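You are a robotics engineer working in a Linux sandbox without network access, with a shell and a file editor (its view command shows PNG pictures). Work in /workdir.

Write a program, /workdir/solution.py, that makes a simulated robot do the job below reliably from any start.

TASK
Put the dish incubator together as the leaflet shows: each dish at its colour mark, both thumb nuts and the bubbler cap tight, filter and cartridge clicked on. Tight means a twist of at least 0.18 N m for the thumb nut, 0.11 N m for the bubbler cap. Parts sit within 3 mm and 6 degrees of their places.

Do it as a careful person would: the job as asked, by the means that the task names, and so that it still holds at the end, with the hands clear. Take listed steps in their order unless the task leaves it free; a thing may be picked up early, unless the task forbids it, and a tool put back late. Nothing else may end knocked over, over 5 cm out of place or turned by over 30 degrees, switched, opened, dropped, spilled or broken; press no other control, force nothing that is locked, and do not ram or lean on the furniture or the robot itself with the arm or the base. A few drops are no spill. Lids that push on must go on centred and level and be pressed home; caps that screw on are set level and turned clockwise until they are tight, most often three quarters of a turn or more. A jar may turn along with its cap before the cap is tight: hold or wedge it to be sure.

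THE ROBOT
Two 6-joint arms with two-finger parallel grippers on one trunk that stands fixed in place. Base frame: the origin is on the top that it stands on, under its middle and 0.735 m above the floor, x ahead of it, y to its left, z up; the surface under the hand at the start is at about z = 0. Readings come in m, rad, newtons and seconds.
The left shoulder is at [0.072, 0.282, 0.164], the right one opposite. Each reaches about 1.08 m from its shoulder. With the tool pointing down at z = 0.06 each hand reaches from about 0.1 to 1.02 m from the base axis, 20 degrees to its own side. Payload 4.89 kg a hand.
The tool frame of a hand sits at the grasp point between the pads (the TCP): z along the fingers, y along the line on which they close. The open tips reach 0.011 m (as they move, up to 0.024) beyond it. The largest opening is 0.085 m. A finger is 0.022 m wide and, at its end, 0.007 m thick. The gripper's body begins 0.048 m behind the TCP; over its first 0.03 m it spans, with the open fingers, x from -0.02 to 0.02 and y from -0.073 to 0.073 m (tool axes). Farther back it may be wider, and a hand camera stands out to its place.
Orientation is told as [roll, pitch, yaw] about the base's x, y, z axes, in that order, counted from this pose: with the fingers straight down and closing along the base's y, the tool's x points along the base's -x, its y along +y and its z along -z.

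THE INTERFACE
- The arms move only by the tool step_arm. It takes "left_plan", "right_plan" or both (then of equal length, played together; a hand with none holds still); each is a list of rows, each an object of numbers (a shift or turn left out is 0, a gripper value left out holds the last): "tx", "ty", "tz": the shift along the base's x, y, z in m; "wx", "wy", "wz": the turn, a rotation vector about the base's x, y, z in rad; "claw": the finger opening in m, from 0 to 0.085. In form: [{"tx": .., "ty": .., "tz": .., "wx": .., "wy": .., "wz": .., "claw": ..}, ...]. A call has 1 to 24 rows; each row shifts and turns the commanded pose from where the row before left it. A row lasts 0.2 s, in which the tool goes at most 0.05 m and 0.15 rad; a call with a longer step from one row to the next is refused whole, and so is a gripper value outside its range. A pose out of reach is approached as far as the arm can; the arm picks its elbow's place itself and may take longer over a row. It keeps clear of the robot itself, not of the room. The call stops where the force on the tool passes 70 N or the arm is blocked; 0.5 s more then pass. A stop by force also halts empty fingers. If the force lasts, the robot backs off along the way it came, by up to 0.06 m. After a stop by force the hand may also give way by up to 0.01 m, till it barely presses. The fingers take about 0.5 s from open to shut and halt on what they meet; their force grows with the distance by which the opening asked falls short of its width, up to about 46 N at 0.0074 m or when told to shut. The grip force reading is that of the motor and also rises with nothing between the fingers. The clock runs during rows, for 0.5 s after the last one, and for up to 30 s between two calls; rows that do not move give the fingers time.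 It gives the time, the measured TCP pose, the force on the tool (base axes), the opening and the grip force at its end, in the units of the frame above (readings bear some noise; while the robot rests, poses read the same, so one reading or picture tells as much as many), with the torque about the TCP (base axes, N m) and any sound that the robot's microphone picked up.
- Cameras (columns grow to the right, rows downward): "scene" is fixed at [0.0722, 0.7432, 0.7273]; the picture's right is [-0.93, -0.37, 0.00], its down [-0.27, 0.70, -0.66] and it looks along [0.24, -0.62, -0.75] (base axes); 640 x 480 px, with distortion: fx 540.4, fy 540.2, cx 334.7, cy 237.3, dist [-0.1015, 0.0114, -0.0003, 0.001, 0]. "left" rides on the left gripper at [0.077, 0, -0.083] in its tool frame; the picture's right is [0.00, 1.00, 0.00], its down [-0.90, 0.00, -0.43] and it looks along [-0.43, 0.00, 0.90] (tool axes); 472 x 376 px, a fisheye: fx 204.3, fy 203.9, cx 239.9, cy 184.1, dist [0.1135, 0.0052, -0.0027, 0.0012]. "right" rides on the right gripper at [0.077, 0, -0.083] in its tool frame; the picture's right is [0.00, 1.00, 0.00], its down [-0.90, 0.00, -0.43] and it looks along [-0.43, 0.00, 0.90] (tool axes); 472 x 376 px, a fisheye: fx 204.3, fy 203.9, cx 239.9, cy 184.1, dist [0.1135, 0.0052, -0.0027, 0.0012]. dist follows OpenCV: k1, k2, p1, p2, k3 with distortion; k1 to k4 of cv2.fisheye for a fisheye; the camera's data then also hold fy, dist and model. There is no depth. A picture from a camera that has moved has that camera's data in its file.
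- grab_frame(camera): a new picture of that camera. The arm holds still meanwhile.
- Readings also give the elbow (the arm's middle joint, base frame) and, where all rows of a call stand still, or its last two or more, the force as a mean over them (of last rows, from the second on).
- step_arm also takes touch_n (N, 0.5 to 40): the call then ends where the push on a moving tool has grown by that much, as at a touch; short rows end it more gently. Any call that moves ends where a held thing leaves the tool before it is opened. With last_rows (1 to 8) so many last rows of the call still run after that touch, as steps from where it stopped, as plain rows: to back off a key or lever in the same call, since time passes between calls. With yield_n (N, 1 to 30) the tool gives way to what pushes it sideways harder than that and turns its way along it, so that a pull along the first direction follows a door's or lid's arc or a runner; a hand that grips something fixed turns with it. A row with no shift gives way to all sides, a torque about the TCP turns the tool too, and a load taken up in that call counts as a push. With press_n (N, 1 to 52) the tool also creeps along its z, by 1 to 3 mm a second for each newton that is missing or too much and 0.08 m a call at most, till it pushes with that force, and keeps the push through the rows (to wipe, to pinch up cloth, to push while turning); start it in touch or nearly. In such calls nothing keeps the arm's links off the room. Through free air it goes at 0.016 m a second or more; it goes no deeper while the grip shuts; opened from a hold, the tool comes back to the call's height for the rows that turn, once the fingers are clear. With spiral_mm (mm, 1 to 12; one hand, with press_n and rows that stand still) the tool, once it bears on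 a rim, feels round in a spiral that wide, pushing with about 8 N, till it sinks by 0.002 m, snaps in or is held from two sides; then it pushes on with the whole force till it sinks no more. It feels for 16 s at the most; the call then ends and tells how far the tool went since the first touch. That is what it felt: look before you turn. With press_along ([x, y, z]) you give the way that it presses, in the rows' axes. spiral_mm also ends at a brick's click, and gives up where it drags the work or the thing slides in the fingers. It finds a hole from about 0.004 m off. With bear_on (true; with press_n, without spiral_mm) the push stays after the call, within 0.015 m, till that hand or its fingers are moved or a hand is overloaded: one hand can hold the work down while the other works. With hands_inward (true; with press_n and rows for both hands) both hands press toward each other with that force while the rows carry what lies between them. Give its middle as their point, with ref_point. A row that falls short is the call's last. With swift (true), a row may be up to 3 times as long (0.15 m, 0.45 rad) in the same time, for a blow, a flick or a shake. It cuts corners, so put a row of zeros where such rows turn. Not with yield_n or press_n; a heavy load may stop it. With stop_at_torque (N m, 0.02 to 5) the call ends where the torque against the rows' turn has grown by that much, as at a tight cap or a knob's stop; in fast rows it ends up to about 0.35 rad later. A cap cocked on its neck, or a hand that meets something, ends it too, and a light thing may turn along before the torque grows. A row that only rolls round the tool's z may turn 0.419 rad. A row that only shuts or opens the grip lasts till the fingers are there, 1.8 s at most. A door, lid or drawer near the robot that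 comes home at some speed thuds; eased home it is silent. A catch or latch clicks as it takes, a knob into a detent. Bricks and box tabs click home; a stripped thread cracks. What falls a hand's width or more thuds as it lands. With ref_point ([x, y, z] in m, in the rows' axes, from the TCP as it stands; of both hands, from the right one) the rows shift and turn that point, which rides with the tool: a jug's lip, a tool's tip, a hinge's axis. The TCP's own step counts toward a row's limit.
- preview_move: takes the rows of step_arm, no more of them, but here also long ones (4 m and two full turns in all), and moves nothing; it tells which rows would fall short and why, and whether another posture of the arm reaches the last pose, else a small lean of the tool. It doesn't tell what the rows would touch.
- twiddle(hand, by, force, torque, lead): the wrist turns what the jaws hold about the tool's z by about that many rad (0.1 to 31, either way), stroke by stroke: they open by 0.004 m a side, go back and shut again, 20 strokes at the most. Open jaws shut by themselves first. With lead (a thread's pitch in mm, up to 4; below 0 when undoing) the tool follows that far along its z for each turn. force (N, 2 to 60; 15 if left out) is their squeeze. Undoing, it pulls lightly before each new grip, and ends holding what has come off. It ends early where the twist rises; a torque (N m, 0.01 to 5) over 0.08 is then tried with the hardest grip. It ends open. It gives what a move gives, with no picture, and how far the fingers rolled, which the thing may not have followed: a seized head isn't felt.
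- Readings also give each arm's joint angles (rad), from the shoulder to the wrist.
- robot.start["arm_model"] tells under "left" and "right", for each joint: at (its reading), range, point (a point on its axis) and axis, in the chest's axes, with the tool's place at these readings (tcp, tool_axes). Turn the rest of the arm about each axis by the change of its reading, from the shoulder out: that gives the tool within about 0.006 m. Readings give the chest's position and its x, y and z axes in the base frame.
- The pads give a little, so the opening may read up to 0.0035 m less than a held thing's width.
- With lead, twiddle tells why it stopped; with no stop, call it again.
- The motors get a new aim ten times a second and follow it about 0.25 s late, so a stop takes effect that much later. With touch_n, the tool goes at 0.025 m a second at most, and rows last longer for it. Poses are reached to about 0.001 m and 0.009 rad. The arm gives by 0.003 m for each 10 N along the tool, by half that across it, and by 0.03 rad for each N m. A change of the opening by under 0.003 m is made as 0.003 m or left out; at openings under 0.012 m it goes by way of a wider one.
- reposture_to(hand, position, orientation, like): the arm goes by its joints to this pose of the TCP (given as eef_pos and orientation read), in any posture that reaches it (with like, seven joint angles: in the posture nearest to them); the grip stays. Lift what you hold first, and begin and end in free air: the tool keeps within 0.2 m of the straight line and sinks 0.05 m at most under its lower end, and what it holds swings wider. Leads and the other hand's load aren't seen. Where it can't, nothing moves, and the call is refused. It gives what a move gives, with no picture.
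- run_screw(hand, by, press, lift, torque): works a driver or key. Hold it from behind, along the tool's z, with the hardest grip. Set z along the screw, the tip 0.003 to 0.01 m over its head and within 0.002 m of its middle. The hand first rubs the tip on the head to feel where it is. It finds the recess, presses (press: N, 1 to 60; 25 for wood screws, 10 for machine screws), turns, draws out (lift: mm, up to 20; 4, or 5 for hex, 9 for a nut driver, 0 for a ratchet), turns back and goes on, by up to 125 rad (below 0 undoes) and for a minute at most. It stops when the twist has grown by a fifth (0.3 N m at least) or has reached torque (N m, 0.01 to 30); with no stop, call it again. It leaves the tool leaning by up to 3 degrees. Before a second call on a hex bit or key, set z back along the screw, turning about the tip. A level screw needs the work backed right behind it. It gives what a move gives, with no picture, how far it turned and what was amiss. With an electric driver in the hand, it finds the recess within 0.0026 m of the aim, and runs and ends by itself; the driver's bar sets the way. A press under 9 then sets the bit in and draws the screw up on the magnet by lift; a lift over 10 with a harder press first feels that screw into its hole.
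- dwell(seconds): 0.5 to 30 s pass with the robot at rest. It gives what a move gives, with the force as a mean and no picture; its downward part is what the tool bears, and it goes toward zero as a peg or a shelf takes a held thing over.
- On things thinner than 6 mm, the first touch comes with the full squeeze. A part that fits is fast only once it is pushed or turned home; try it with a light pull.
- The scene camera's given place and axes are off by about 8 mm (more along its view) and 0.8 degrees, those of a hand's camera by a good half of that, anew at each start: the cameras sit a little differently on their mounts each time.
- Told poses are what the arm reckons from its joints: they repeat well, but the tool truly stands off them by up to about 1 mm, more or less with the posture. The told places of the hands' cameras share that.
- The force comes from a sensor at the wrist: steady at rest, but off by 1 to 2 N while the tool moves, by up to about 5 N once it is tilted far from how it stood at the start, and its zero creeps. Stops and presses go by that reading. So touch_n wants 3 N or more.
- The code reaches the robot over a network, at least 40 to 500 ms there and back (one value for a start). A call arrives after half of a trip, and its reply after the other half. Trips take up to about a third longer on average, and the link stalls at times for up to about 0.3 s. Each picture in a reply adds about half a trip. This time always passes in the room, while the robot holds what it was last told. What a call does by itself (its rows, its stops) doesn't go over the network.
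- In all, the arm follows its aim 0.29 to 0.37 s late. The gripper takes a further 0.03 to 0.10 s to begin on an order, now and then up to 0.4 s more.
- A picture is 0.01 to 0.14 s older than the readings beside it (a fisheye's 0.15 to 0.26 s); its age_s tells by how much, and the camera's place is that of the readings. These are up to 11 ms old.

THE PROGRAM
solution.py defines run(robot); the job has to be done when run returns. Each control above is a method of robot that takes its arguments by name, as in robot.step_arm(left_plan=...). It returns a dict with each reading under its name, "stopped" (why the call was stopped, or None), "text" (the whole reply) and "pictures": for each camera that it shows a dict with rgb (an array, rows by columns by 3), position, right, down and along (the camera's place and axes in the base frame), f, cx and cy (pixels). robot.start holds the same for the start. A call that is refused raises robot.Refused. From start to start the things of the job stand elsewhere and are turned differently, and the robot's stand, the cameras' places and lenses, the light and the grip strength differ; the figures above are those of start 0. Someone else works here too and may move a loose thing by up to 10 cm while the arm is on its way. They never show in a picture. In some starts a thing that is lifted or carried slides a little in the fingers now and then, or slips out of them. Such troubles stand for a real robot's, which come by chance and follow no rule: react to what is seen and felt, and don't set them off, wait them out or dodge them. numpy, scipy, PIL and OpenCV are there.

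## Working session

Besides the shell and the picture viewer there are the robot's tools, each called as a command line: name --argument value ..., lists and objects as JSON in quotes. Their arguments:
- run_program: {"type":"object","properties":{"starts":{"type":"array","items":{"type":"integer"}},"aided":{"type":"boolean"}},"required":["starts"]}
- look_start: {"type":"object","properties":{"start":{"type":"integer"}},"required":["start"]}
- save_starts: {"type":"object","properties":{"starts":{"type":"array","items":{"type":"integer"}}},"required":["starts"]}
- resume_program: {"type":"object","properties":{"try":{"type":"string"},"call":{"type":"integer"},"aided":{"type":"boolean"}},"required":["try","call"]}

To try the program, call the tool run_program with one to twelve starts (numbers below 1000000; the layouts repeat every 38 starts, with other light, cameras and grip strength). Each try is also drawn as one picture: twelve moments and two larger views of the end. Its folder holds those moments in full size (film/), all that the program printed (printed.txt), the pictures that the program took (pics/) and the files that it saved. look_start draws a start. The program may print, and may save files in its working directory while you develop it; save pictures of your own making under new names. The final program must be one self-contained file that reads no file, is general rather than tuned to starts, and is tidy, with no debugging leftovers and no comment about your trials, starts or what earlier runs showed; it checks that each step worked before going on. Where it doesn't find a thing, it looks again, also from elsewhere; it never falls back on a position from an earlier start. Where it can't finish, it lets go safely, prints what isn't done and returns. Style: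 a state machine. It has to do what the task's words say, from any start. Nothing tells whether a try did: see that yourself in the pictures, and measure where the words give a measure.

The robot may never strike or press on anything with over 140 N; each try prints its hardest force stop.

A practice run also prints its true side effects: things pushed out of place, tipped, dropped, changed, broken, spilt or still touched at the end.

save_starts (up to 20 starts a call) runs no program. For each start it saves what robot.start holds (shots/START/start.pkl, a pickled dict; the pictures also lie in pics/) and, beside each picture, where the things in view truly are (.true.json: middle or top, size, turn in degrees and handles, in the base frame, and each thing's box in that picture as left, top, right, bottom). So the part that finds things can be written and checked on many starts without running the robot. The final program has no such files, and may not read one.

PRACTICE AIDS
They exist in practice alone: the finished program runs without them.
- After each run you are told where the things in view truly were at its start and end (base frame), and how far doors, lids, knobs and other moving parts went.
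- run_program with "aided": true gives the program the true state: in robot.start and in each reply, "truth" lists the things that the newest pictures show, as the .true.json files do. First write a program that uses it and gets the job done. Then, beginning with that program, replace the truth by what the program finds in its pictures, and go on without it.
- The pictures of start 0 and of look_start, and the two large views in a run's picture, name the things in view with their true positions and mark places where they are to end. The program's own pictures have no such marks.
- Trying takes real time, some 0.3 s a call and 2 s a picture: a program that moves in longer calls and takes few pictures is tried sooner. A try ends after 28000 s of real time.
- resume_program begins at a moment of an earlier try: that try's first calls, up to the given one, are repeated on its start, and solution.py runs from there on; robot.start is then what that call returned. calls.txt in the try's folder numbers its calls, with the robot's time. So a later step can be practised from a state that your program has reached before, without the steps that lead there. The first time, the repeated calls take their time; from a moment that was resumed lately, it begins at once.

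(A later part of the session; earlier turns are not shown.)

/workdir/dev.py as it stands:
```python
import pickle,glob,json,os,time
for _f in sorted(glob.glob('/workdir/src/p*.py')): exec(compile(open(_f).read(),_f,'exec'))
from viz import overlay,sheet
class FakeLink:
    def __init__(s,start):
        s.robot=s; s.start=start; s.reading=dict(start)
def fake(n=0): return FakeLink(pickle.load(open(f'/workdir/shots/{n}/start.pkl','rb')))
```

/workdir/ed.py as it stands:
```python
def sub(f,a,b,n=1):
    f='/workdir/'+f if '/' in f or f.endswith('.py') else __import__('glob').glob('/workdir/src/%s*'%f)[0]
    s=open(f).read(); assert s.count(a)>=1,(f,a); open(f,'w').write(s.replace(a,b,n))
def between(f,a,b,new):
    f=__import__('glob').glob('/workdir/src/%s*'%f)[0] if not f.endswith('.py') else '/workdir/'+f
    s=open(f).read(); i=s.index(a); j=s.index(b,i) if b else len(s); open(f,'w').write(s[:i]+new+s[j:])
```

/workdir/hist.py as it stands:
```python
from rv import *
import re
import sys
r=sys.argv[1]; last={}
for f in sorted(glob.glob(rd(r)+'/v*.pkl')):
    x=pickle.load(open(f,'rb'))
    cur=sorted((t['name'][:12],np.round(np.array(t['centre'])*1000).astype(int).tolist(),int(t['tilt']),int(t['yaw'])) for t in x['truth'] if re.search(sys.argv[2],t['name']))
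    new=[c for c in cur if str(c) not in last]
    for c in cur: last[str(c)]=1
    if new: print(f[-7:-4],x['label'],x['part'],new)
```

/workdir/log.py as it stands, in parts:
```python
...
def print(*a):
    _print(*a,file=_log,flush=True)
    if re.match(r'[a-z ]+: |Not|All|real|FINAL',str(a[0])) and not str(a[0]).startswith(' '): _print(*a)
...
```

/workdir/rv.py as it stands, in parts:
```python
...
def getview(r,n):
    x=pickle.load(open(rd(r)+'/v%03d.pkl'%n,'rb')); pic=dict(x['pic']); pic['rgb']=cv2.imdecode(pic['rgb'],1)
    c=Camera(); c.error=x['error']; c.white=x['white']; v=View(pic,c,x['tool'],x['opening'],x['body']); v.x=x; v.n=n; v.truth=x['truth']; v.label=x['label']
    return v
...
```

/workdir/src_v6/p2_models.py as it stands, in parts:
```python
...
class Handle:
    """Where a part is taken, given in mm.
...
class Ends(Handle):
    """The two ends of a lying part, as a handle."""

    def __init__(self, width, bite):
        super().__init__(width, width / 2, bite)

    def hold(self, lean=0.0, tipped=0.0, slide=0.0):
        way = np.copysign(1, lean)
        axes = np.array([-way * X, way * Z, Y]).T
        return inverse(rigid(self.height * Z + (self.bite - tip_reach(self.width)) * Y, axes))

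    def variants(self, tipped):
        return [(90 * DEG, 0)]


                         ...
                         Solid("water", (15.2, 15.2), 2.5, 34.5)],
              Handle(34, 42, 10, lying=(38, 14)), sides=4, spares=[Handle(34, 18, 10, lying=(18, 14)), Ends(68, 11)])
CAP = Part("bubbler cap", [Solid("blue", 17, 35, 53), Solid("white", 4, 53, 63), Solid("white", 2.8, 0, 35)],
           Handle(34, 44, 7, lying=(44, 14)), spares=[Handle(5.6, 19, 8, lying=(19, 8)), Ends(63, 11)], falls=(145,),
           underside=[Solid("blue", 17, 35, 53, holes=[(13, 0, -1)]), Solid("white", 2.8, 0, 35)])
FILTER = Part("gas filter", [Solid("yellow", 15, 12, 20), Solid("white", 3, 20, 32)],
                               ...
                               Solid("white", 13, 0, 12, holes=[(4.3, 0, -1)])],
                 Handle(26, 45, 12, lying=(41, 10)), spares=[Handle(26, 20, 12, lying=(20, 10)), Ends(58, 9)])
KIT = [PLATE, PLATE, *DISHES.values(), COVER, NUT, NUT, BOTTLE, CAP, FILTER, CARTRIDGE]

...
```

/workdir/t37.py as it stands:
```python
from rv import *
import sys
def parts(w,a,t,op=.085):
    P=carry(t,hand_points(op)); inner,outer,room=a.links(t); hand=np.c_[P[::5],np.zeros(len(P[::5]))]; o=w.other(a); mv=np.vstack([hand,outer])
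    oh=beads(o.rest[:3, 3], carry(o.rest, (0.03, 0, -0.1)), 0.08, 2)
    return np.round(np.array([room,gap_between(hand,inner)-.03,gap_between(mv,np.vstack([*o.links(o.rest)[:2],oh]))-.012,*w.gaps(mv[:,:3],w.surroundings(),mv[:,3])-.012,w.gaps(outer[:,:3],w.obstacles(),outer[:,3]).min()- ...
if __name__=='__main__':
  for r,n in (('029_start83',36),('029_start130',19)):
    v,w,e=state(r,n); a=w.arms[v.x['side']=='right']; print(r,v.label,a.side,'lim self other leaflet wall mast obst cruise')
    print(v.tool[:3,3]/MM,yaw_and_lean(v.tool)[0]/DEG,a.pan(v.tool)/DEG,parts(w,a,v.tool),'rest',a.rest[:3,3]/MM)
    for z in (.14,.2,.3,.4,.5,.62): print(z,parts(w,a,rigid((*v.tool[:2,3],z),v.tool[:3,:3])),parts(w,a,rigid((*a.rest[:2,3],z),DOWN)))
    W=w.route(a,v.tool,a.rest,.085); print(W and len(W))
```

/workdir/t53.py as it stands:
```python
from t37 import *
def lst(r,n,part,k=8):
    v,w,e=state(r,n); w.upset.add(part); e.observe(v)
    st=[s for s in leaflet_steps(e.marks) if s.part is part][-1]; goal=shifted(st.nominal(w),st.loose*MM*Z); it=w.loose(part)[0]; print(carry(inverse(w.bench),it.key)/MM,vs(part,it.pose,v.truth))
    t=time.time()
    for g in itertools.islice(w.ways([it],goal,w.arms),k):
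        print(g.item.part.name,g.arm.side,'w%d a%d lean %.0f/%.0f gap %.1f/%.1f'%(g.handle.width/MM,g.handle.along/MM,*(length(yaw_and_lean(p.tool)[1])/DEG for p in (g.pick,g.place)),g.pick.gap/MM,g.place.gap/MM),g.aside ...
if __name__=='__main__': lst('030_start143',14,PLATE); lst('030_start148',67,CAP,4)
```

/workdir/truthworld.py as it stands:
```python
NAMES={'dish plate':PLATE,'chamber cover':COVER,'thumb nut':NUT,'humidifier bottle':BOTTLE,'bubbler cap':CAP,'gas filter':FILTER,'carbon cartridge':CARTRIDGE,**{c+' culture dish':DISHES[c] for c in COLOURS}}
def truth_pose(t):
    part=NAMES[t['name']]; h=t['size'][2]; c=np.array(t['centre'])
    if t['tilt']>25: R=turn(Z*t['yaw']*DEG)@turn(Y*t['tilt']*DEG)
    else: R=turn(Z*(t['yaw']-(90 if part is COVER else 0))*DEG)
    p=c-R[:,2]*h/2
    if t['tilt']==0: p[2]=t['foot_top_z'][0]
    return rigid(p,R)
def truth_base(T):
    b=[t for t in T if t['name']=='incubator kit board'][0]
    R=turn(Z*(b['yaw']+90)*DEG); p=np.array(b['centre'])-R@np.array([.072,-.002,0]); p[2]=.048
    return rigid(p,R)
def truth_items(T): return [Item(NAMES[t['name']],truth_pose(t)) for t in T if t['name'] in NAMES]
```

run_program --starts '[152,153,155,156,157,161,164,165,166,179,180,186]' --aided true

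```text
start 152: the program ran to its end; ended at 1301 s after 432 calls; force stops 0; side effects: none; picture: runs/034_start152/film.png
truly, at the start (base frame, m): dish plate middle [0.219, 0.294, 0.015], turned 157.0 degrees; dish plate middle [0.256, 0.41, 0.015], turned 101.0 degrees; blue culture dish middle [0.263, -0.174, 0.015], turned -86.0 degrees; red culture dish middle [0.323, -0.105, 0.015], turned -86.0 degrees; green culture dish middle [0.327, -0.169, 0.015], turned -86.0 degrees; yellow culture dish middle [0.258, -0.109, 0.015], turned -86.0 degrees; chamber cover middle [0.4, 0.342, 0.037], turned -86.0 degrees; humidifier bottle middle [0.405, 0.18, 0.042], turned 88.0 degrees; thumb nut middle [0.268, -0.241, 0.015], turned -86.0 degrees; thumb nut middle [0.313, -0.256, 0.015], turned 166.0 degrees; bubbler cap middle [0.454, -0.237, 0.025], turned 28.0 degrees; gas filter middle [0.382, -0.18, 0.024], turned -95.0 degrees; carbon cartridge middle [0.514, -0.15, 0.021], turned 64.0 degrees; incubator leaflet middle [0.618, 0.108, 0.133], turned -86.0 degrees; incubator kit board middle [0.349, 0.088, 0.023], turned -86.0 degrees; incubator base middle [0.277, 0.083, 0.055], turned -86.0 degrees
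truly, at the end (base frame, m): dish plate middle [0.269, 0.177, 0.055], turned 94.0 degrees; dish plate middle [0.276, 0.091, 0.055], turned -86.0 degrees; blue culture dish middle [0.295, 0.179, 0.064], turned -45.0 degrees; red culture dish middle [0.303, 0.094, 0.064], turned 22.0 degrees; green culture dish middle [0.243, 0.175, 0.064], turned -62.0 degrees; yellow culture dish middle [0.25, 0.089, 0.064], turned 179.0 degrees; chamber cover middle [0.273, 0.134, 0.077], turned 95.0 degrees; humidifier bottle middle [0.314, -0.005, 0.082], turned 4.0 degrees; thumb nut middle [0.317, 0.138, 0.093], turned -78.0 degrees; thumb nut middle [0.229, 0.131, 0.093], turned 157.0 degrees; bubbler cap middle [0.314, -0.005, 0.099], turned -27.0 degrees; gas filter middle [0.314, -0.005, 0.137], turned -102.0 degrees; carbon cartridge middle [0.244, -0.018, 0.077], turned -157.0 degrees
cover: the left hand did not get where it was sent: stopped in row 5 (left hand): the held thing left the tool; the commanded pose is now the measured one
All done.
real 2806 s, calls 432, pictures 71

start 153: the program ran to its end; ended at 1201 s after 418 calls; force stops 0; side effects: none; picture: runs/034_start153/film.png
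truly, at the start (base frame, m): dish plate middle [0.237, 0.087, 0.015], turned 99.0 degrees; dish plate middle [0.182, 0.2, 0.015], turned -171.0 degrees; blue culture dish middle [0.272, -0.387, 0.015], turned -81.0 degrees; red culture dish middle [0.344, -0.307, 0.015], turned 102.0 degrees; green culture dish middle [0.354, -0.412, 0.015], turned 92.0 degrees; yellow culture dish middle [0.262, -0.322, 0.015], turned -81.0 degrees; chamber cover middle [0.365, 0.14, 0.037], turned -81.0 degrees; humidifier bottle middle [0.371, -0.046, 0.042], turned -11.0 degrees; thumb nut middle [0.283, -0.453, 0.015], turned -81.0 degrees; thumb nut middle [0.372, -0.46, 0.015], turned -163.0 degrees; bubbler cap middle [0.506, -0.555, 0.017], turned 103.0 degrees; gas filter middle [0.417, -0.367, 0.024], turned 42.0 degrees; carbon cartridge middle [0.586, -0.318, 0.013], turned -128.0 degrees; incubator leaflet middle [0.601, -0.076, 0.133], turned -81.0 degrees; incubator kit board middle [0.335, -0.118, 0.023], turned -81.0 degrees; incubator base middle [0.264, -0.13, 0.055], turned -81.0 degrees
truly, at the end (base frame, m): dish plate middle [0.248, -0.035, 0.055], turned 100.0 degrees; dish plate middle [0.262, -0.12, 0.055], turned 99.0 degrees; blue culture dish middle [0.272, -0.031, 0.064], turned -53.0 degrees; red culture dish middle [0.287, -0.115, 0.064], turned -149.0 degrees; green culture dish middle [0.221, -0.039, 0.064], turned -135.0 degrees; yellow culture dish middle [0.236, -0.125, 0.064], turned -31.0 degrees; chamber cover middle [0.256, -0.078, 0.077], turned -80.0 degrees; humidifier bottle middle [0.308, -0.213, 0.082], turned 9.0 degrees; thumb nut middle [0.299, -0.071, 0.093], turned -66.0 degrees; thumb nut middle [0.212, -0.085, 0.093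], turned -50.0 degrees; bubbler cap middle [0.308, -0.213, 0.099], turned 141.0 degrees; gas filter middle [0.308, -0.213, 0.137], turned 86.0 degrees; carbon cartridge middle [0.241, -0.233, 0.077], turned -138.0 degrees
thumb nut: the fingers did not close on it
All done.
real 2612 s, calls 418, pictures 70

start 155: the program ran to its end; ended at 1297 s after 472 calls; force stops 0; side effects: none; picture: runs/034_start155/film.png
truly, at the start (base frame, m): dish plate middle [0.204, 0.154, 0.015], turned -75.0 degrees; dish plate middle [0.181, 0.285, 0.015], turned -94.0 degrees; blue culture dish middle [0.259, -0.317, 0.015], turned 69.0 degrees; red culture dish middle [0.373, -0.216, 0.015], turned 127.0 degrees; green culture dish middle [0.335, -0.288, 0.015], turned -78.0 degrees; yellow culture dish middle [0.287, -0.237, 0.015], turned 122.0 degrees; chamber cover middle [0.336, 0.229, 0.037], turned -78.0 degrees; humidifier bottle middle [0.362, 0.061, 0.042], turned -132.0 degrees; thumb nut middle [0.276, -0.402, 0.015], turned -72.0 degrees; thumb nut middle [0.372, -0.371, 0.015], turned 159.0 degrees; bubbler cap middle [0.503, -0.338, 0.025], turned 113.0 degrees; gas filter middle [0.414, -0.305, 0.024], turned 93.0 degrees; carbon cartridge middle [0.477, -0.229, 0.021], turned -79.0 degrees; incubator leaflet middle [0.584, 0.027, 0.133], turned -78.0 degrees; incubator kit board middle [0.32, -0.03, 0.023], turned -78.0 degrees; incubator base middle [0.25, -0.046, 0.055], turned -78.0 degrees
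truly, at the end (base frame, m): dish plate middle [0.23, 0.047, 0.055], turned -78.0 degrees; dish plate middle [0.247, -0.037, 0.055], turned 102.0 degrees; blue culture dish middle [0.255, 0.053, 0.064], turned 99.0 degrees; red culture dish middle [0.272, -0.032, 0.064], turned -162.0 degrees; green culture dish middle [0.205, 0.042, 0.064], turned -24.0 degrees; yellow culture dish middle [0.221, -0.043, 0.064], turned 156.0 degrees; chamber cover middle [0.238, 0.004, 0.077], turned -78.0 degrees; humidifier bottle middle [0.299, -0.127, 0.082], turned -167.0 degrees; thumb nut middle [0.282, 0.014, 0.093], turned -113.0 degrees; thumb nut middle [0.196, -0.005, 0.093], turned -149.0 degrees; bubbler cap middle [0.299, -0.127, 0.099], turned 137.0 degrees; gas filter middle [0.299, -0.127, 0.137], turned 167.0 degrees; carbon cartridge middle [0.232, -0.149, 0.078], turned 175.0 degrees
cover: the fingers did not close on it
thumb nut: it is no longer where it was seen
thumb nut: it is no longer where it was seen
bottle: the right hand did not get where it was sent: stopped in row 7 (right hand): the held thing left the tool; the commanded pose is now the measured one
All done.
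real 2862 s, calls 472, pictures 80

start 156: the program ran to its end; ended at 1130 s after 398 calls; force stops 0; side effects: none; picture: runs/034_start156/film.png
truly, at the start (base frame, m): dish plate middle [0.267, 0.214, 0.015], turned -87.0 degrees; dish plate middle [0.204, 0.304, 0.015], turned 70.0 degrees; blue culture dish middle [0.233, -0.246, 0.015], turned -90.0 degrees; red culture dish middle [0.328, -0.177, 0.015], turned -15.0 degrees; green culture dish middle [0.298, -0.246, 0.015], turned -90.0 degrees; yellow culture dish middle [0.263, -0.177, 0.015], turned -92.0 degrees; chamber cover middle [0.436, 0.269, 0.037], turned -91.0 degrees; humidifier bottle middle [0.416, -0.138, 0.042], turned 36.0 degrees; thumb nut middle [0.219, -0.325, 0.015], turned -41.0 degrees; thumb nut middle [0.289, -0.367, 0.015], turned -152.0 degrees; bubbler cap middle [0.351, -0.305, 0.025], turned -177.0 degrees; gas filter middle [0.426, -0.202, 0.024], turned 63.0 degrees; carbon cartridge middle [0.467, -0.288, 0.021], turned 125.0 degrees; incubator leaflet middle [0.61, 0.006, 0.133], turned -90.0 degrees; incubator kit board middle [0.34, 0.008, 0.023], turned -90.0 degrees; incubator base middle [0.268, 0.009, 0.055], turned -90.0 degrees
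truly, at the end (base frame, m): dish plate middle [0.268, 0.104, 0.055], turned -91.0 degrees; dish plate middle [0.268, 0.018, 0.055], turned -90.0 degrees; blue culture dish middle [0.294, 0.103, 0.064], turned -75.0 degrees; red culture dish middle [0.293, 0.017, 0.064], turned 95.0 degrees; green culture dish middle [0.242, 0.105, 0.064], turned -34.0 degrees; yellow culture dish middle [0.242, 0.017, 0.064], turned -67.0 degrees; chamber cover middle [0.268, 0.062, 0.077], turned -91.0 degrees; humidifier bottle middle [0.298, -0.081, 0.082], turned -1.0 degrees; thumb nut middle [0.312, 0.061, 0.093], turned 40.0 degrees; thumb nut middle [0.224, 0.062, 0.093], turned -134.0 degrees; bubbler cap middle [0.298, -0.081, 0.099], turned 49.0 degrees; gas filter middle [0.298, -0.081, 0.137], turned 86.0 degrees; carbon cartridge middle [0.227, -0.088, 0.077], turned 98.0 degrees
yellow dish: the fingers did not close on it
All done.
real 2560 s, calls 398, pictures 67

start 157: the program ran to its end; ended at 1169 s after 399 calls; force stops 0; side effects: none; picture: runs/034_start157/film.png
truly, at the start (base frame, m): dish plate middle [0.319, 0.387, 0.013], turned -107.0 degrees; dish plate middle [0.443, 0.12, 0.015], turned -81.0 degrees; blue culture dish middle [0.25, -0.299, 0.015], turned 86.0 degrees; red culture dish middle [0.339, -0.198, 0.015], turned -27.0 degrees; green culture dish middle [0.325, -0.293, 0.015], turned 81.0 degrees; yellow culture dish middle [0.26, -0.197, 0.015], turned -86.0 degrees; chamber cover middle [0.407, 0.252, 0.037], turned -86.0 degrees; humidifier bottle middle [0.475, -0.009, 0.042], turned 130.0 degrees; thumb nut middle [0.255, -0.386, 0.015], turned -140.0 degrees; thumb nut middle [0.303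, -0.361, 0.015], turned -110.0 degrees; bubbler cap middle [0.481, -0.299, 0.025], turned -13.0 degrees; gas filter middle [0.395, -0.292, 0.024], turned 170.0 degrees; carbon cartridge middle [0.61, -0.276, 0.013], turned 174.0 degrees; incubator leaflet middle [0.622, 0.015, 0.133], turned -86.0 degrees; incubator kit board middle [0.353, -0.001, 0.023], turned -86.0 degrees; incubator base middle [0.281, -0.006, 0.055], turned -86.0 degrees
truly, at the end (base frame, m): dish plate middle [0.28, 0.003, 0.055], turned -86.0 degrees; dish plate middle [0.274, 0.089, 0.055], turned -86.0 degrees; blue culture dish middle [0.299, 0.091, 0.064], turned -115.0 degrees; red culture dish middle [0.306, 0.005, 0.064], turned -64.0 degrees; green culture dish middle [0.248, 0.088, 0.064], turned 165.0 degrees; yellow culture dish middle [0.254, 0.001, 0.064], turned 179.0 degrees; chamber cover middle [0.277, 0.046, 0.077], turned -86.0 degrees; humidifier bottle middle [0.317, -0.093, 0.082], turned 94.0 degrees; thumb nut middle [0.321, 0.049, 0.093], turned -167.0 degrees; thumb nut middle [0.233, 0.043, 0.093], turned -89.0 degrees; bubbler cap middle [0.317, -0.093, 0.099], turned 122.0 degrees; gas filter middle [0.317, -0.093, 0.137], turned -93.0 degrees; carbon cartridge middle [0.247, -0.106, 0.077], turned 159.0 degrees
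blue dish: the fingers did not close on it
All done.
real 2630 s, calls 399, pictures 67

start 161: the program ran to its end; ended at 1245 s after 414 calls; force stops 0; side effects: none; picture: runs/034_start161/film.png
truly, at the start (base frame, m): dish plate middle [0.308, 0.247, 0.015], turned -95.0 degrees; dish plate middle [0.343, 0.431, 0.013], turned 10.0 degrees; blue culture dish middle [0.185, -0.214, 0.015], turned 47.0 degrees; red culture dish middle [0.285, -0.149, 0.015], turned -98.0 degrees; green culture dish middle [0.283, -0.201, 0.015], turned 179.0 degrees; yellow culture dish middle [0.22, -0.139, 0.015], turned -98.0 degrees; chamber cover middle [0.459, 0.172, 0.037], turned 78.0 degrees; humidifier bottle middle [0.468, -0.021, 0.042], turned -103.0 degrees; thumb nut middle [0.221, -0.339, 0.011], turned -47.0 degrees; thumb nut middle [0.265, -0.279, 0.015], turned -98.0 degrees; bubbler cap middle [0.363, -0.335, 0.025], turned 79.0 degrees; gas filter middle [0.342, -0.223, 0.024], turned -98.0 degrees; carbon cartridge middle [0.533, -0.253, 0.013], turned -147.0 degrees; incubator leaflet middle [0.619, -0.006, 0.133], turned -98.0 degrees; incubator kit board middle [0.352, 0.033, 0.023], turned -98.0 degrees; incubator base middle [0.281, 0.044, 0.055], turned -98.0 degrees
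truly, at the end (base frame, m): dish plate middle [0.294, 0.138, 0.055], turned -98.0 degrees; dish plate middle [0.281, 0.053, 0.055], turned -98.0 degrees; blue culture dish middle [0.32, 0.134, 0.064], turned 83.0 degrees; red culture dish middle [0.306, 0.051, 0.064], turned -128.0 degrees; green culture dish middle [0.268, 0.142, 0.064], turned -171.0 degrees; yellow culture dish middle [0.255, 0.057, 0.064], turned -61.0 degrees; chamber cover middle [0.289, 0.095, 0.077], turned 82.0 degrees; humidifier bottle middle [0.297, -0.049, 0.082], turned -100.0 degrees; thumb nut middle [0.244, 0.102, 0.093], turned 90.0 degrees; thumb nut middle [0.331, 0.089, 0.093], turned -88.0 degrees; bubbler cap middle [0.297, -0.049, 0.099], turned -48.0 degrees; gas filter middle [0.297, -0.049, 0.137], turned -76.0 degrees; carbon cartridge middle [0.227, -0.047, 0.077], turned 171.0 degrees
thumb nut: it lies otherwise than it seemed
All done.
real 2742 s, calls 414, pictures 68

start 164: the program ran to its end; ended at 1240 s after 410 calls; force stops 0; side effects: none; picture: runs/034_start164/film.png
truly, at the start (base frame, m): dish plate middle [0.185, 0.209, 0.015], turned -12.0 degrees; dish plate middle [0.23, 0.352, 0.015], turned -148.0 degrees; blue culture dish middle [0.244, -0.28, 0.015], turned -87.0 degrees; red culture dish middle [0.295, -0.216, 0.015], turned -12.0 degrees; green culture dish middle [0.309, -0.277, 0.015], turned -87.0 degrees; yellow culture dish middle [0.241, -0.215, 0.015], turned -87.0 degrees; chamber cover middle [0.438, 0.292, 0.036], turned -88.0 degrees; humidifier bottle middle [0.461, 0.006, 0.042], turned 67.0 degrees; thumb nut middle [0.252, -0.391, 0.015], turned 160.0 degrees; thumb nut middle [0.323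, -0.362, 0.015], turned -79.0 degrees; bubbler cap middle [0.493, -0.334, 0.025], turned -131.0 degrees; gas filter middle [0.362, -0.298, 0.024], turned 106.0 degrees; carbon cartridge middle [0.416, -0.301, 0.021], turned -134.0 degrees; incubator leaflet middle [0.606, -0.008, 0.133], turned -87.0 degrees
truly, at the end (base frame, m): dish plate middle [0.26, 0.071, 0.055], turned -88.0 degrees; dish plate middle [0.264, -0.014, 0.055], turned 93.0 degrees; blue culture dish middle [0.286, 0.071, 0.064], turned -100.0 degrees; red culture dish middle [0.29, -0.012, 0.064], turned 67.0 degrees; green culture dish middle [0.233, 0.071, 0.064], turned -49.0 degrees; yellow culture dish middle [0.238, -0.015, 0.064], turned 178.0 degrees; chamber cover middle [0.262, 0.028, 0.077], turned 92.0 degrees; humidifier bottle middle [0.299, -0.111, 0.082], turned 93.0 degrees; thumb nut middle [0.306, 0.03, 0.093], turned 117.0 degrees; thumb nut middle [0.219, 0.026, 0.093], turned 1.0 degrees; bubbler cap middle [0.299, -0.111, 0.099], turned -158.0 degrees; gas filter middle [0.299, -0.111, 0.137], turned 106.0 degrees; carbon cartridge middle [0.23, -0.123, 0.077], turned -179.0 degrees
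All done.
real 2763 s, calls 410, pictures 66

start 165: the program ran to its end; ended at 1270 s after 440 calls; force stops 0; side effects: none; picture: runs/034_start165/film.png
truly, at the start (base frame, m): dish plate middle [0.304, 0.159, 0.015], turned -95.0 degrees; dish plate middle [0.32, 0.346, 0.013], turned 27.0 degrees; blue culture dish middle [0.213, -0.293, 0.015], turned -98.0 degrees; red culture dish middle [0.286, -0.237, 0.015], turned -98.0 degrees; green culture dish middle [0.278, -0.301, 0.015], turned -98.0 degrees; yellow culture dish middle [0.222, -0.228, 0.015], turned -98.0 degrees; chamber cover middle [0.485, 0.266, 0.037], turned -165.0 degrees; humidifier bottle middle [0.416, -0.021, 0.042], turned -97.0 degrees; thumb nut middle [0.204, -0.359, 0.015], turned -98.0 degrees; thumb nut middle [0.248, -0.349, 0.015], turned -168.0 degrees; bubbler cap middle [0.297, -0.387, 0.025], turned 162.0 degrees; gas filter middle [0.345, -0.31, 0.024], turned -98.0 degrees; carbon cartridge middle [0.398, -0.314, 0.021], turned 131.0 degrees; incubator leaflet middle [0.62, -0.08, 0.133], turned -97.0 degrees; incubator kit board middle [0.351, -0.054, 0.023], turned -98.0 degrees; incubator base middle [0.28, -0.044, 0.055], turned -98.0 degrees
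truly, at the end (base frame, m): dish plate middle [0.291, 0.049, 0.055], turned -97.0 degrees; dish plate middle [0.28, -0.035, 0.055], turned 82.0 degrees; blue culture dish middle [0.317, 0.045, 0.064], turned -90.0 degrees; red culture dish middle [0.306, -0.039, 0.064], turned 7.0 degrees; green culture dish middle [0.266, 0.052, 0.064], turned -36.0 degrees; yellow culture dish middle [0.254, -0.032, 0.064], turned 150.0 degrees; chamber cover middle [0.286, 0.006, 0.077], turned 82.0 degrees; humidifier bottle middle [0.299, -0.138, 0.082], turned 173.0 degrees; thumb nut middle [0.33, 0.001, 0.093], turned -7.0 degrees; thumb nut middle [0.243, 0.013, 0.093], turned 176.0 degrees; bubbler cap middle [0.299, -0.138, 0.099], turned -143.0 degrees; gas filter middle [0.299, -0.138, 0.137], turned -63.0 degrees; carbon cartridge middle [0.227, -0.136, 0.077], turned 91.0 degrees
green dish: the fingers did not close on it
All done.
real 2867 s, calls 440, pictures 71

start 166: the program ran to its end; ended at 1216 s after 420 calls; force stops 0; side effects: none; picture: runs/034_start166/film.png
truly, at the start (base frame, m): dish plate middle [0.434, -0.062, 0.015], turned 112.0 degrees; dish plate middle [0.151, 0.23, 0.015], turned -130.0 degrees; blue culture dish middle [0.29, -0.396, 0.015], turned 3.0 degrees; red culture dish middle [0.341, -0.301, 0.015], turned -78.0 degrees; green culture dish middle [0.355, -0.365, 0.015], turned -78.0 degrees; yellow culture dish middle [0.259, -0.333, 0.015], turned -21.0 degrees; chamber cover middle [0.14, 0.084, 0.037], turned -172.0 degrees; humidifier bottle middle [0.471, -0.134, 0.042], turned 154.0 degrees; thumb nut middle [0.314, -0.47, 0.015], turned 112.0 degrees; thumb nut middle [0.357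, -0.448, 0.015], turned 129.0 degrees; bubbler cap middle [0.498, -0.427, 0.025], turned 156.0 degrees; gas filter middle [0.421, -0.35, 0.024], turned -78.0 degrees; carbon cartridge middle [0.529, -0.31, 0.021], turned 176.0 degrees; incubator leaflet middle [0.603, -0.05, 0.133], turned -78.0 degrees; incubator kit board middle [0.34, -0.107, 0.023], turned -78.0 degrees; incubator base middle [0.269, -0.123, 0.055], turned -78.0 degrees
truly, at the end (base frame, m): dish plate middle [0.267, -0.115, 0.055], turned -78.0 degrees; dish plate middle [0.249, -0.03, 0.055], turned -78.0 degrees; blue culture dish middle [0.274, -0.024, 0.064], turned 113.0 degrees; red culture dish middle [0.292, -0.109, 0.064], turned 31.0 degrees; green culture dish middle [0.224, -0.035, 0.064], turned -23.0 degrees; yellow culture dish middle [0.241, -0.121, 0.064], turned 31.0 degrees; chamber cover middle [0.258, -0.073, 0.077], turned 102.0 degrees; humidifier bottle middle [0.319, -0.205, 0.082], turned -168.0 degrees; thumb nut middle [0.301, -0.063, 0.093], turned -113.0 degrees; thumb nut middle [0.215, -0.082, 0.093], turned 125.0 degrees; bubbler cap middle [0.319, -0.205, 0.099], turned -68.0 degrees; gas filter middle [0.319, -0.205, 0.137], turned -38.0 degrees; carbon cartridge middle [0.252, -0.227, 0.078], turned 154.0 degrees
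blue dish: the fingers did not close on it
All done.
real 2661 s, calls 420, pictures 69

start 179: the program ran to its end; ended at 1264 s after 407 calls; force stops 0; side effects: none; picture: runs/034_start179/film.png
truly, at the start (base frame, m): dish plate middle [0.416, 0.117, 0.015], turned -2.0 degrees; dish plate middle [0.221, 0.381, 0.015], turned 105.0 degrees; blue culture dish middle [0.261, -0.274, 0.015], turned 37.0 degrees; red culture dish middle [0.334, -0.156, 0.015], turned -83.0 degrees; green culture dish middle [0.343, -0.221, 0.015], turned -83.0 degrees; yellow culture dish middle [0.27, -0.165, 0.015], turned -83.0 degrees; chamber cover middle [0.418, 0.375, 0.037], turned 56.0 degrees; humidifier bottle middle [0.493, 0.001, 0.042], turned -82.0 degrees; thumb nut middle [0.305, -0.328, 0.015], turned 18.0 degrees; thumb nut middle [0.382, -0.297, 0.015], turned 137.0 degrees; bubbler cap middle [0.435, -0.298, 0.025], turned 167.0 degrees; gas filter middle [0.402, -0.223, 0.024], turned -54.0 degrees; carbon cartridge middle [0.439, -0.168, 0.021], turned -77.0 degrees; incubator leaflet middle [0.617, 0.071, 0.133], turned -83.0 degrees; incubator kit board middle [0.35, 0.037, 0.023], turned -83.0 degrees
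truly, at the end (base frame, m): dish plate middle [0.277, 0.036, 0.055], turned 98.0 degrees; dish plate middle [0.266, 0.121, 0.055], turned 98.0 degrees; blue culture dish middle [0.292, 0.125, 0.064], turned 160.0 degrees; red culture dish middle [0.304, 0.039, 0.064], turned -114.0 degrees; green culture dish middle [0.239, 0.117, 0.064], turned -55.0 degrees; yellow culture dish middle [0.252, 0.032, 0.064], turned 175.0 degrees; chamber cover middle [0.271, 0.078, 0.077], turned -83.0 degrees; humidifier bottle middle [0.32, -0.058, 0.082], turned -82.0 degrees; thumb nut middle [0.315, 0.085, 0.093], turned 71.0 degrees; thumb nut middle [0.228, 0.073, 0.093], turned 161.0 degrees; bubbler cap middle [0.32, -0.058, 0.099], turned 65.0 degrees; gas filter middle [0.32, -0.058, 0.137], turned -169.0 degrees; carbon cartridge middle [0.252, -0.074, 0.077], turned -152.0 degrees
All done.
real 2825 s, calls 407, pictures 67

start 180: the program ran to its end; ended at 1244 s after 408 calls; force stops 0; side effects: none; picture: runs/034_start180/film.png
truly, at the start (base frame, m): dish plate middle [0.281, 0.209, 0.015], turned -88.0 degrees; dish plate middle [0.265, 0.348, 0.015], turned -110.0 degrees; blue culture dish middle [0.195, -0.235, 0.015], turned -96.0 degrees; red culture dish middle [0.266, -0.178, 0.015], turned -96.0 degrees; green culture dish middle [0.26, -0.242, 0.015], turned -96.0 degrees; yellow culture dish middle [0.202, -0.171, 0.015], turned -96.0 degrees; chamber cover middle [0.422, 0.248, 0.037], turned -96.0 degrees; humidifier bottle middle [0.365, -0.057, 0.042], turned 112.0 degrees; thumb nut middle [0.2, -0.299, 0.016], turned 179.0 degrees; thumb nut middle [0.236, -0.345, 0.015], turned 101.0 degrees; bubbler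 cap middle [0.389, -0.336, 0.025], turned -157.0 degrees; gas filter middle [0.319, -0.204, 0.024], turned -105.0 degrees; carbon cartridge middle [0.36, -0.264, 0.021], turned 155.0 degrees; incubator leaflet middle [0.603, 0.047, 0.133], turned -96.0 degrees; incubator kit board middle [0.326, 0.007, 0.023], turned -96.0 degrees; incubator base middle [0.255, 0.015, 0.055], turned -96.0 degrees
truly, at the end (base frame, m): dish plate middle [0.265, 0.109, 0.055], turned -96.0 degrees; dish plate middle [0.254, 0.024, 0.055], turned -96.0 degrees; blue culture dish middle [0.29, 0.106, 0.064], turned -78.0 degrees; red culture dish middle [0.28, 0.022, 0.064], turned -164.0 degrees; green culture dish middle [0.238, 0.112, 0.064], turned -90.0 degrees; yellow culture dish middle [0.228, 0.028, 0.064], turned 163.0 degrees; chamber cover middle [0.26, 0.066, 0.077], turned 84.0 degrees; humidifier bottle middle [0.274, -0.077, 0.082], turned -7.0 degrees; thumb nut middle [0.216, 0.071, 0.093], turned 128.0 degrees; thumb nut middle [0.303, 0.062, 0.093], turned 138.0 degrees; bubbler cap middle [0.274, -0.077, 0.099], turned -172.0 degrees; gas filter middle [0.274, -0.077, 0.137], turned -22.0 degrees; carbon cartridge middle [0.204, -0.078, 0.077], turned 93.0 degrees
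All done.
real 2843 s, calls 408, pictures 66

start 186: the program ran to its end; ended at 1021 s after 383 calls; force stops 0; side effects: none; picture: runs/034_start186/film.png
truly, at the start (base frame, m): dish plate middle [0.4, 0.168, 0.015], turned 14.0 degrees; dish plate middle [0.143, 0.266, 0.015], turned -78.0 degrees; blue culture dish middle [0.235, -0.296, 0.015], turned -90.0 degrees; red culture dish middle [0.335, -0.209, 0.015], turned 38.0 degrees; green culture dish middle [0.318, -0.281, 0.015], turned -80.0 degrees; yellow culture dish middle [0.243, -0.228, 0.015], turned -80.0 degrees; chamber cover middle [0.357, 0.333, 0.037], turned 125.0 degrees; humidifier bottle middle [0.446, -0.129, 0.042], turned -159.0 degrees; thumb nut middle [0.258, -0.385, 0.015], turned 46.0 degrees; thumb nut middle [0.326, -0.386, 0.015], turned 5.0 degrees; bubbler cap middle [0.497, -0.36, 0.025], turned -162.0 degrees; gas filter middle [0.401, -0.223, 0.024], turned 170.0 degrees; carbon cartridge middle [0.488, -0.284, 0.021], turned -173.0 degrees; incubator leaflet middle [0.581, 0.022, 0.133], turned -80.0 degrees; incubator kit board middle [0.315, -0.023, 0.023], turned -80.0 degrees; incubator base middle [0.244, -0.035, 0.055], turned -80.0 degrees
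truly, at the end (base frame, m): dish plate middle [0.241, -0.027, 0.055], turned 99.0 degrees; dish plate middle [0.227, 0.058, 0.055], turned -80.0 degrees; blue culture dish middle [0.252, 0.062, 0.064], turned -56.0 degrees; red culture dish middle [0.266, -0.023, 0.064], turned 125.0 degrees; green culture dish middle [0.201, 0.053, 0.064], turned -60.0 degrees; yellow culture dish middle [0.216, -0.031, 0.064], turned 168.0 degrees; chamber cover middle [0.235, 0.015, 0.077], turned 100.0 degrees; humidifier bottle middle [0.289, -0.119, 0.082], turned -170.0 degrees; thumb nut middle [0.278, 0.023, 0.093], turned -6.0 degrees; thumb nut middle [0.191, 0.008, 0.093], turned 102.0 degrees; bubbler cap middle [0.58, -0.652, 0.017], turned 80.0 degrees; gas filter middle [0.401, -0.223, 0.024], turned 170.0 degrees; carbon cartridge middle [0.489, -0.286, 0.021], turned -82.0 degrees
bubbler cap: neither hand can take it
bubbler cap: neither hand can take it
bubbler cap: neither hand can take it
bubbler cap: neither hand can take it
bubbler cap: neither hand can take it
bubbler cap: neither hand can take it
bubbler cap: neither hand can take it
Not done: bubbler cap, gas filter, cartridge
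real 2259 s, calls 383, pictures 65
```

```bash
cd /workdir; for s in 153 155 156 157 165 166; do echo == $s; grep -B2 -A6 "did not close" runs/034_start$s/log.txt | cut -c1-130 | grep -E "approach|grip|\. "; done; python3 - <<'EOF'
from rv import *
for r in ('034_start186','030_start148','026_start72'):
  for n in range(0,14):
    try: v=getview(r,n)
    except Exception: break
    print(r,n,v.x['side'],v.label,[(np.array(t['centre'])*1000,t['yaw']) for t in v.truth if 'cap' in t['name']])
EOF
grep -n grab runs/034_start186/calls.txt | head -12
```

```text
== 153
approach thumb nut   c243 v45 t616 r1388 cpu0.5 err[-0.   1.2  0. ] tilt 0/0 yaw 0
grip     thumb nut   c246 v46 t623 r1399 cpu0.0 w 0.0
approach thumb nut   c269 v51 t662 r1464 cpu0.4 err[0.4 0.1 0. ] tilt 0/0 yaw 0
grip     thumb nut   c272 v52 t668 r1474 cpu0.0 w 25.2
== 155
approach cover       c174 v37 t325 r722 cpu0.2 err[-0.2 -0.4 -0. ] tilt 0/0 yaw -0
grip     cover       c177 v38 t331 r732 cpu0.0 w 0.0
     settle dish plate m 0.55 d[-0.4  0.3 -0. ] a0.5 err[ 0.1 -0.  -0.5] tilt 0/0 yaw 1 base[-0.2  0.6]
     settle dish plate m 0.50 d[-0.4 -0.  -0. ] a0.1 err[-0.8  0.1 -0.5] tilt 0/0 yaw 0 base[-0.2  0.6]
== 156
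approach yellow dish c144 v31 t269 r622 cpu0.2 err[-0.6 -0.6 -0. ] tilt 0/0 yaw 0
grip     yellow dish c147 v32 t275 r633 cpu0.0 w 33.2
approach yellow dish c161 v34 t296 r670 cpu0.8 err[-0.8 -0.9 -0. ] tilt 0/0 yaw 0
grip     yellow dish c164 v35 t303 r682 cpu0.0 w 36.7
== 157
approach blue dish   c81 v19 t162 r396 cpu0.2 err[-0.8 -0.3 -0. ] tilt 0/0 yaw 0
grip     blue dish   c84 v20 t168 r405 cpu0.0 w 33.6
approach blue dish   c98 v22 t193 r449 cpu0.7 err[ 0.4 -0.1 -0. ] tilt 0/0 yaw 0
grip     blue dish   c101 v23 t200 r460 cpu0.0 w 36.7
== 165
approach green dish  c120 v27 t235 r543 cpu0.3 err[-0.5 -0.8 -0. ] tilt 0/0 yaw 0
grip     green dish  c123 v28 t242 r553 cpu0.0 w 33.2
approach green dish  c137 v30 t260 r585 cpu0.8 err[-0.   0.4 -0. ] tilt 0/0 yaw 0
grip     green dish  c140 v31 t267 r596 cpu0.0 w 36.4
== 166
approach blue dish   c85 v19 t184 r430 cpu0.3 err[ 0.4 -0.1 -0. ] tilt 0/0 yaw 0
grip     blue dish   c88 v20 t191 r440 cpu0.0 w 32.5
approach blue dish   c103 v22 t216 r483 cpu0.7 err[ 0.2 -0.6 -0. ] tilt 0/0 yaw 0
grip     blue dish   c106 v23 t223 r493 cpu0.0 w 36.9
034_start186 0 left survey [(array([ 497., -360.,   25.]), -162.0)]
034_start186 1 right survey [(array([ 497., -360.,   25.]), -162.0)]
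034_start186 2 left survey [(array([ 497., -360.,   25.]), -162.0)]
034_start186 3 left survey [(array([ 497., -360.,   25.]), -162.0)]
034_start186 4 left survey [(array([ 497., -360.,   25.]), -162.0)]
034_start186 5 left survey [(array([ 497., -360.,   25.]), -162.0)]
034_start186 6 right survey [(array([ 497., -360.,   25.]), -162.0)]
034_start186 7 right survey [(array([ 497., -360.,   25.]), -162.0)]
034_start186 8 right survey [(array([ 497., -360.,   25.]), -162.0)]
034_start186 9 right survey [(array([ 497., -360.,   25.]), -162.0)]
034_start186 10 left inspect [(array([ 497., -360.,   25.]), -162.0)]
034_start186 11 right approach [(array([ 497., -360.,   25.]), -162.0)]
034_start186 12 right deliver [(array([ 580., -652.,   17.]), 80.0)]
034_start186 13 right check [(array([ 580., -652.,   17.]), 80.0)]
030_start148 0 left survey [(array([ 497., -360.,   25.]), -162.0)]
030_start148 1 right survey [(array([ 497., -360.,   25.]), -162.0)]
030_start148 2 left survey [(array([ 497., -360.,   25.]), -162.0)]
030_start148 3 left survey [(array([ 497., -360.,   25.]), -162.0)]
030_start148 4 left survey [(array([ 497., -360.,   25.]), -162.0)]
030_start148 5 left survey [(array([ 497., -360.,   25.]), -162.0)]
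030_start148 6 right survey [(array([ 497., -360.,   25.]), -162.0)]
030_start148 7 right survey [(array([ 497., -360.,   25.]), -162.0)]
030_start148 8 right survey [(array([ 497., -360.,   25.]), -162.0)]
030_start148 9 right survey [(array([ 497., -360.,   25.]), -162.0)]
030_start148 10 left inspect [(array([ 497., -360.,   25.]), -162.0)]
030_start148 11 right approach [(array([ 497., -360.,   25.]), -162.0)]
030_start148 12 right deliver [(array([ 581., -648.,   17.]), 81.0)]
030_start148 13 right check [(array([ 581., -648.,   17.]), 81.0)]
026_start72 0 left survey [(array([ 497., -360.,   25.]), -162.0)]
026_start72 1 right survey [(array([ 497., -360.,   25.]), -162.0)]
026_start72 2 left survey [(array([ 497., -360.,   25.]), -162.0)]
026_start72 3 left survey [(array([ 497., -360.,   25.]), -162.0)]
026_start72 4 left survey [(array([ 497., -360.,   25.]), -162.0)]
026_start72 5 left survey [(array([ 497., -360.,   25.]), -162.0)]
026_start72 6 right survey [(array([ 497., -360.,   25.]), -162.0)]
026_start72 7 right survey [(array([ 497., -360.,   25.]), -162.0)]
026_start72 8 right survey [(array([ 497., -360.,   25.]), -162.0)]
026_start72 9 right survey [(array([ 497., -360.,   25.]), -162.0)]
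026_start72 10 right survey [(array([ 497., -360.,   25.]), -162.0)]
026_start72 11 right survey [(array([ 497., -360.,   25.]), -162.0)]
026_start72 12 right survey [(array([ 497., -360.,   25.]), -162.0)]
026_start72 13 left survey [(array([ 497., -360.,   25.]), -162.0)]
3:3 5.7 s grab_frame
4:4 5.8 s grab_frame
7:7 10.4 s grab_frame
10:10 13.6 s grab_frame
13:13 17.4 s grab_frame
16:16 21.1 s grab_frame
20:20 31.7 s grab_frame
23:23 34.8 s grab_frame
26:26 38.6 s grab_frame
29:29 42.4 s grab_frame
33:33 82.0 s grab_frame
41:41 97.5 s grab_frame
```

View /workdir/runs/034_start186/film.png

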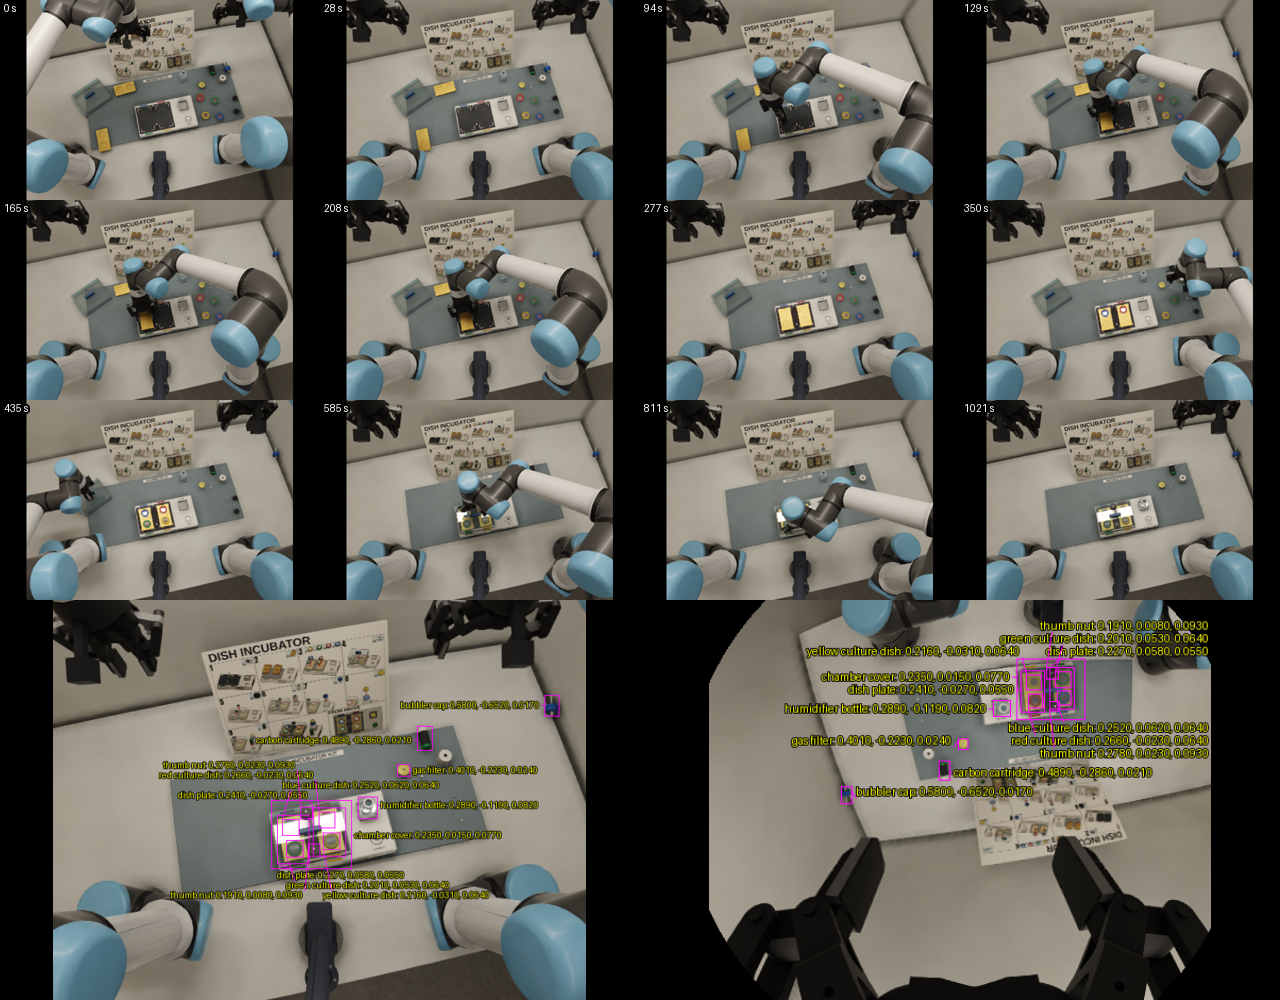

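```bash
cd /workdir && cat > e10.py <<'EOF'
from ed import *
sub('p2','''    """The two ends of a lying part, as a handle."""

    def __init__(self, width, bite):
        super().__init__(width, width / 2, bite)
''','''    """Two faces across the axis of a lying part, as a handle. The bite counts from that axis."""

    def __init__(self, bottom, top, bite):
        super().__init__(top - bottom, (bottom + top) / 2, bite)
''')
sub('p2','Ends(68, 11)','Ends(0, 68, 11)')
sub('p2','''Handle(34, 44, 7, lying=(44, 14)), spares=[Handle(5.6, 19, 8, lying=(19, 8)), Ends(63, 11)], falls=(145,),
''','''Handle(34, 44, 7, lying=(44, 14)), falls=(145,),
           spares=[Handle(5.6, 19, 8, lying=(19, 8)), Ends(0, 63, 11), Ends(35, 53, -6)],
''')
sub('p2','''Handle(26, 45, 12, lying=(41, 10)), spares=[Handle(26, 20, 12, lying=(20, 10)), Ends(58, 9)])''','''Handle(26, 45, 12, lying=(41, 10)),
                 spares=[Handle(26, 20, 12, lying=(20, 10)), Ends(0, 58, 9), Ends(0, 58, -2)])''')
EOF
python3 e10.py; ls runs/034_start186/v*.pkl | tail -1; python3 -c "
from t53 import *
lst('030_start148',67,CAP,5); lst('034_start186',64,CAP,5)"; for a in "153 nut" "155 cover" "156 yellow" "157 blue" "165 green" "166 blue"; do set -- $a; python3 hist.py 034_start$1 $2 | sed -n 1,2p | cut -c1-150; done; ls runs/034_start186/s*.pkl | tail -9; grep -n "bubbler" runs/034_start186/log.txt | head -8
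```

```text
runs/034_start186/v064.pkl
[ 218.  -658.3  -31. ] err[-0.7 -0.5 -0. ] tilt 90/90
bubbler cap right w18 a0 lean 40/20 gap 5.2/5.2 True [-0.1 -0.6 -0.8] [151. 366. 435.  48.  -3.  48.] True 1s
bubbler cap right w18 a0 lean 40/20 gap 5.2/5.2 True [-0.1 -0.6 -0.8] [151. 363. 435.  48.  -3.  48.] True 1s
[ 216.7 -663.7  -31. ] err[ 0.4  0.2 -0. ] tilt 90/90
bubbler cap right w18 a0 lean 40/20 gap 5.2/5.2 True [-0.1 -0.6 -0.8] [147. 366. 436.  48.  -8.  48.] False 1s
bubbler cap right w18 a0 lean 40/20 gap 5.2/5.2 True [-0.1 -0.6 -0.8] [147. 363. 436.  48.  -8.  48.] True 2s
000 survey None [('thumb nut', [283, -453, 15], 0, -81), ('thumb nut', [372, -460, 15], 0, -163)]
042 deliver thumb nut [('thumb nut', [300, -71, 134], 0, -48)]
000 survey None [('chamber cove', [336, 229, 37], 0, -78)]
038 seek cover [('chamber cove', [259, 255, 37], 0, -77)]
000 survey None [('yellow cultu', [263, -177, 15], 0, -92)]
032 seek yellow dish [('yellow cultu', [238, -253, 15], 0, -92)]
000 survey None [('blue culture', [250, -299, 15], 0, 86)]
020 seek blue dish [('blue culture', [271, -247, 15], 0, 84)]
000 survey None [('green cultur', [278, -301, 15], 0, -98)]
028 seek green dish [('green cultur', [323, -255, 15], 0, -97)]
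000 survey None [('blue culture', [290, -396, 15], 0, 3)]
020 seek blue dish [('blue culture', [288, -431, 15], 0, 2)]
runs/034_start186/s277.pkl
runs/034_start186/s314.pkl
runs/034_start186/s335.pkl
runs/034_start186/s339.pkl
runs/034_start186/s345.pkl
runs/034_start186/s351.pkl
runs/034_start186/s357.pkl
runs/034_start186/s365.pkl
runs/034_start186/s375.pkl
134:inspect  bubbler cap c339 v52 t951 r2145 cpu0.6 
135:plan     bubbler cap c339 v53 t951 r2146 cpu0.7 
136:bubbler cap: neither hand can take it
137:recover  bubbler cap c339 v53 t951 r2146 cpu0.0 
138:seek     bubbler cap c342 v53 t954 r2152 cpu0.5 
139:inspect  bubbler cap c345 v54 t957 r2156 cpu0.6 
140:plan     bubbler cap c345 v55 t957 r2157 cpu0.6 
141:bubbler cap: neither hand can take it
```

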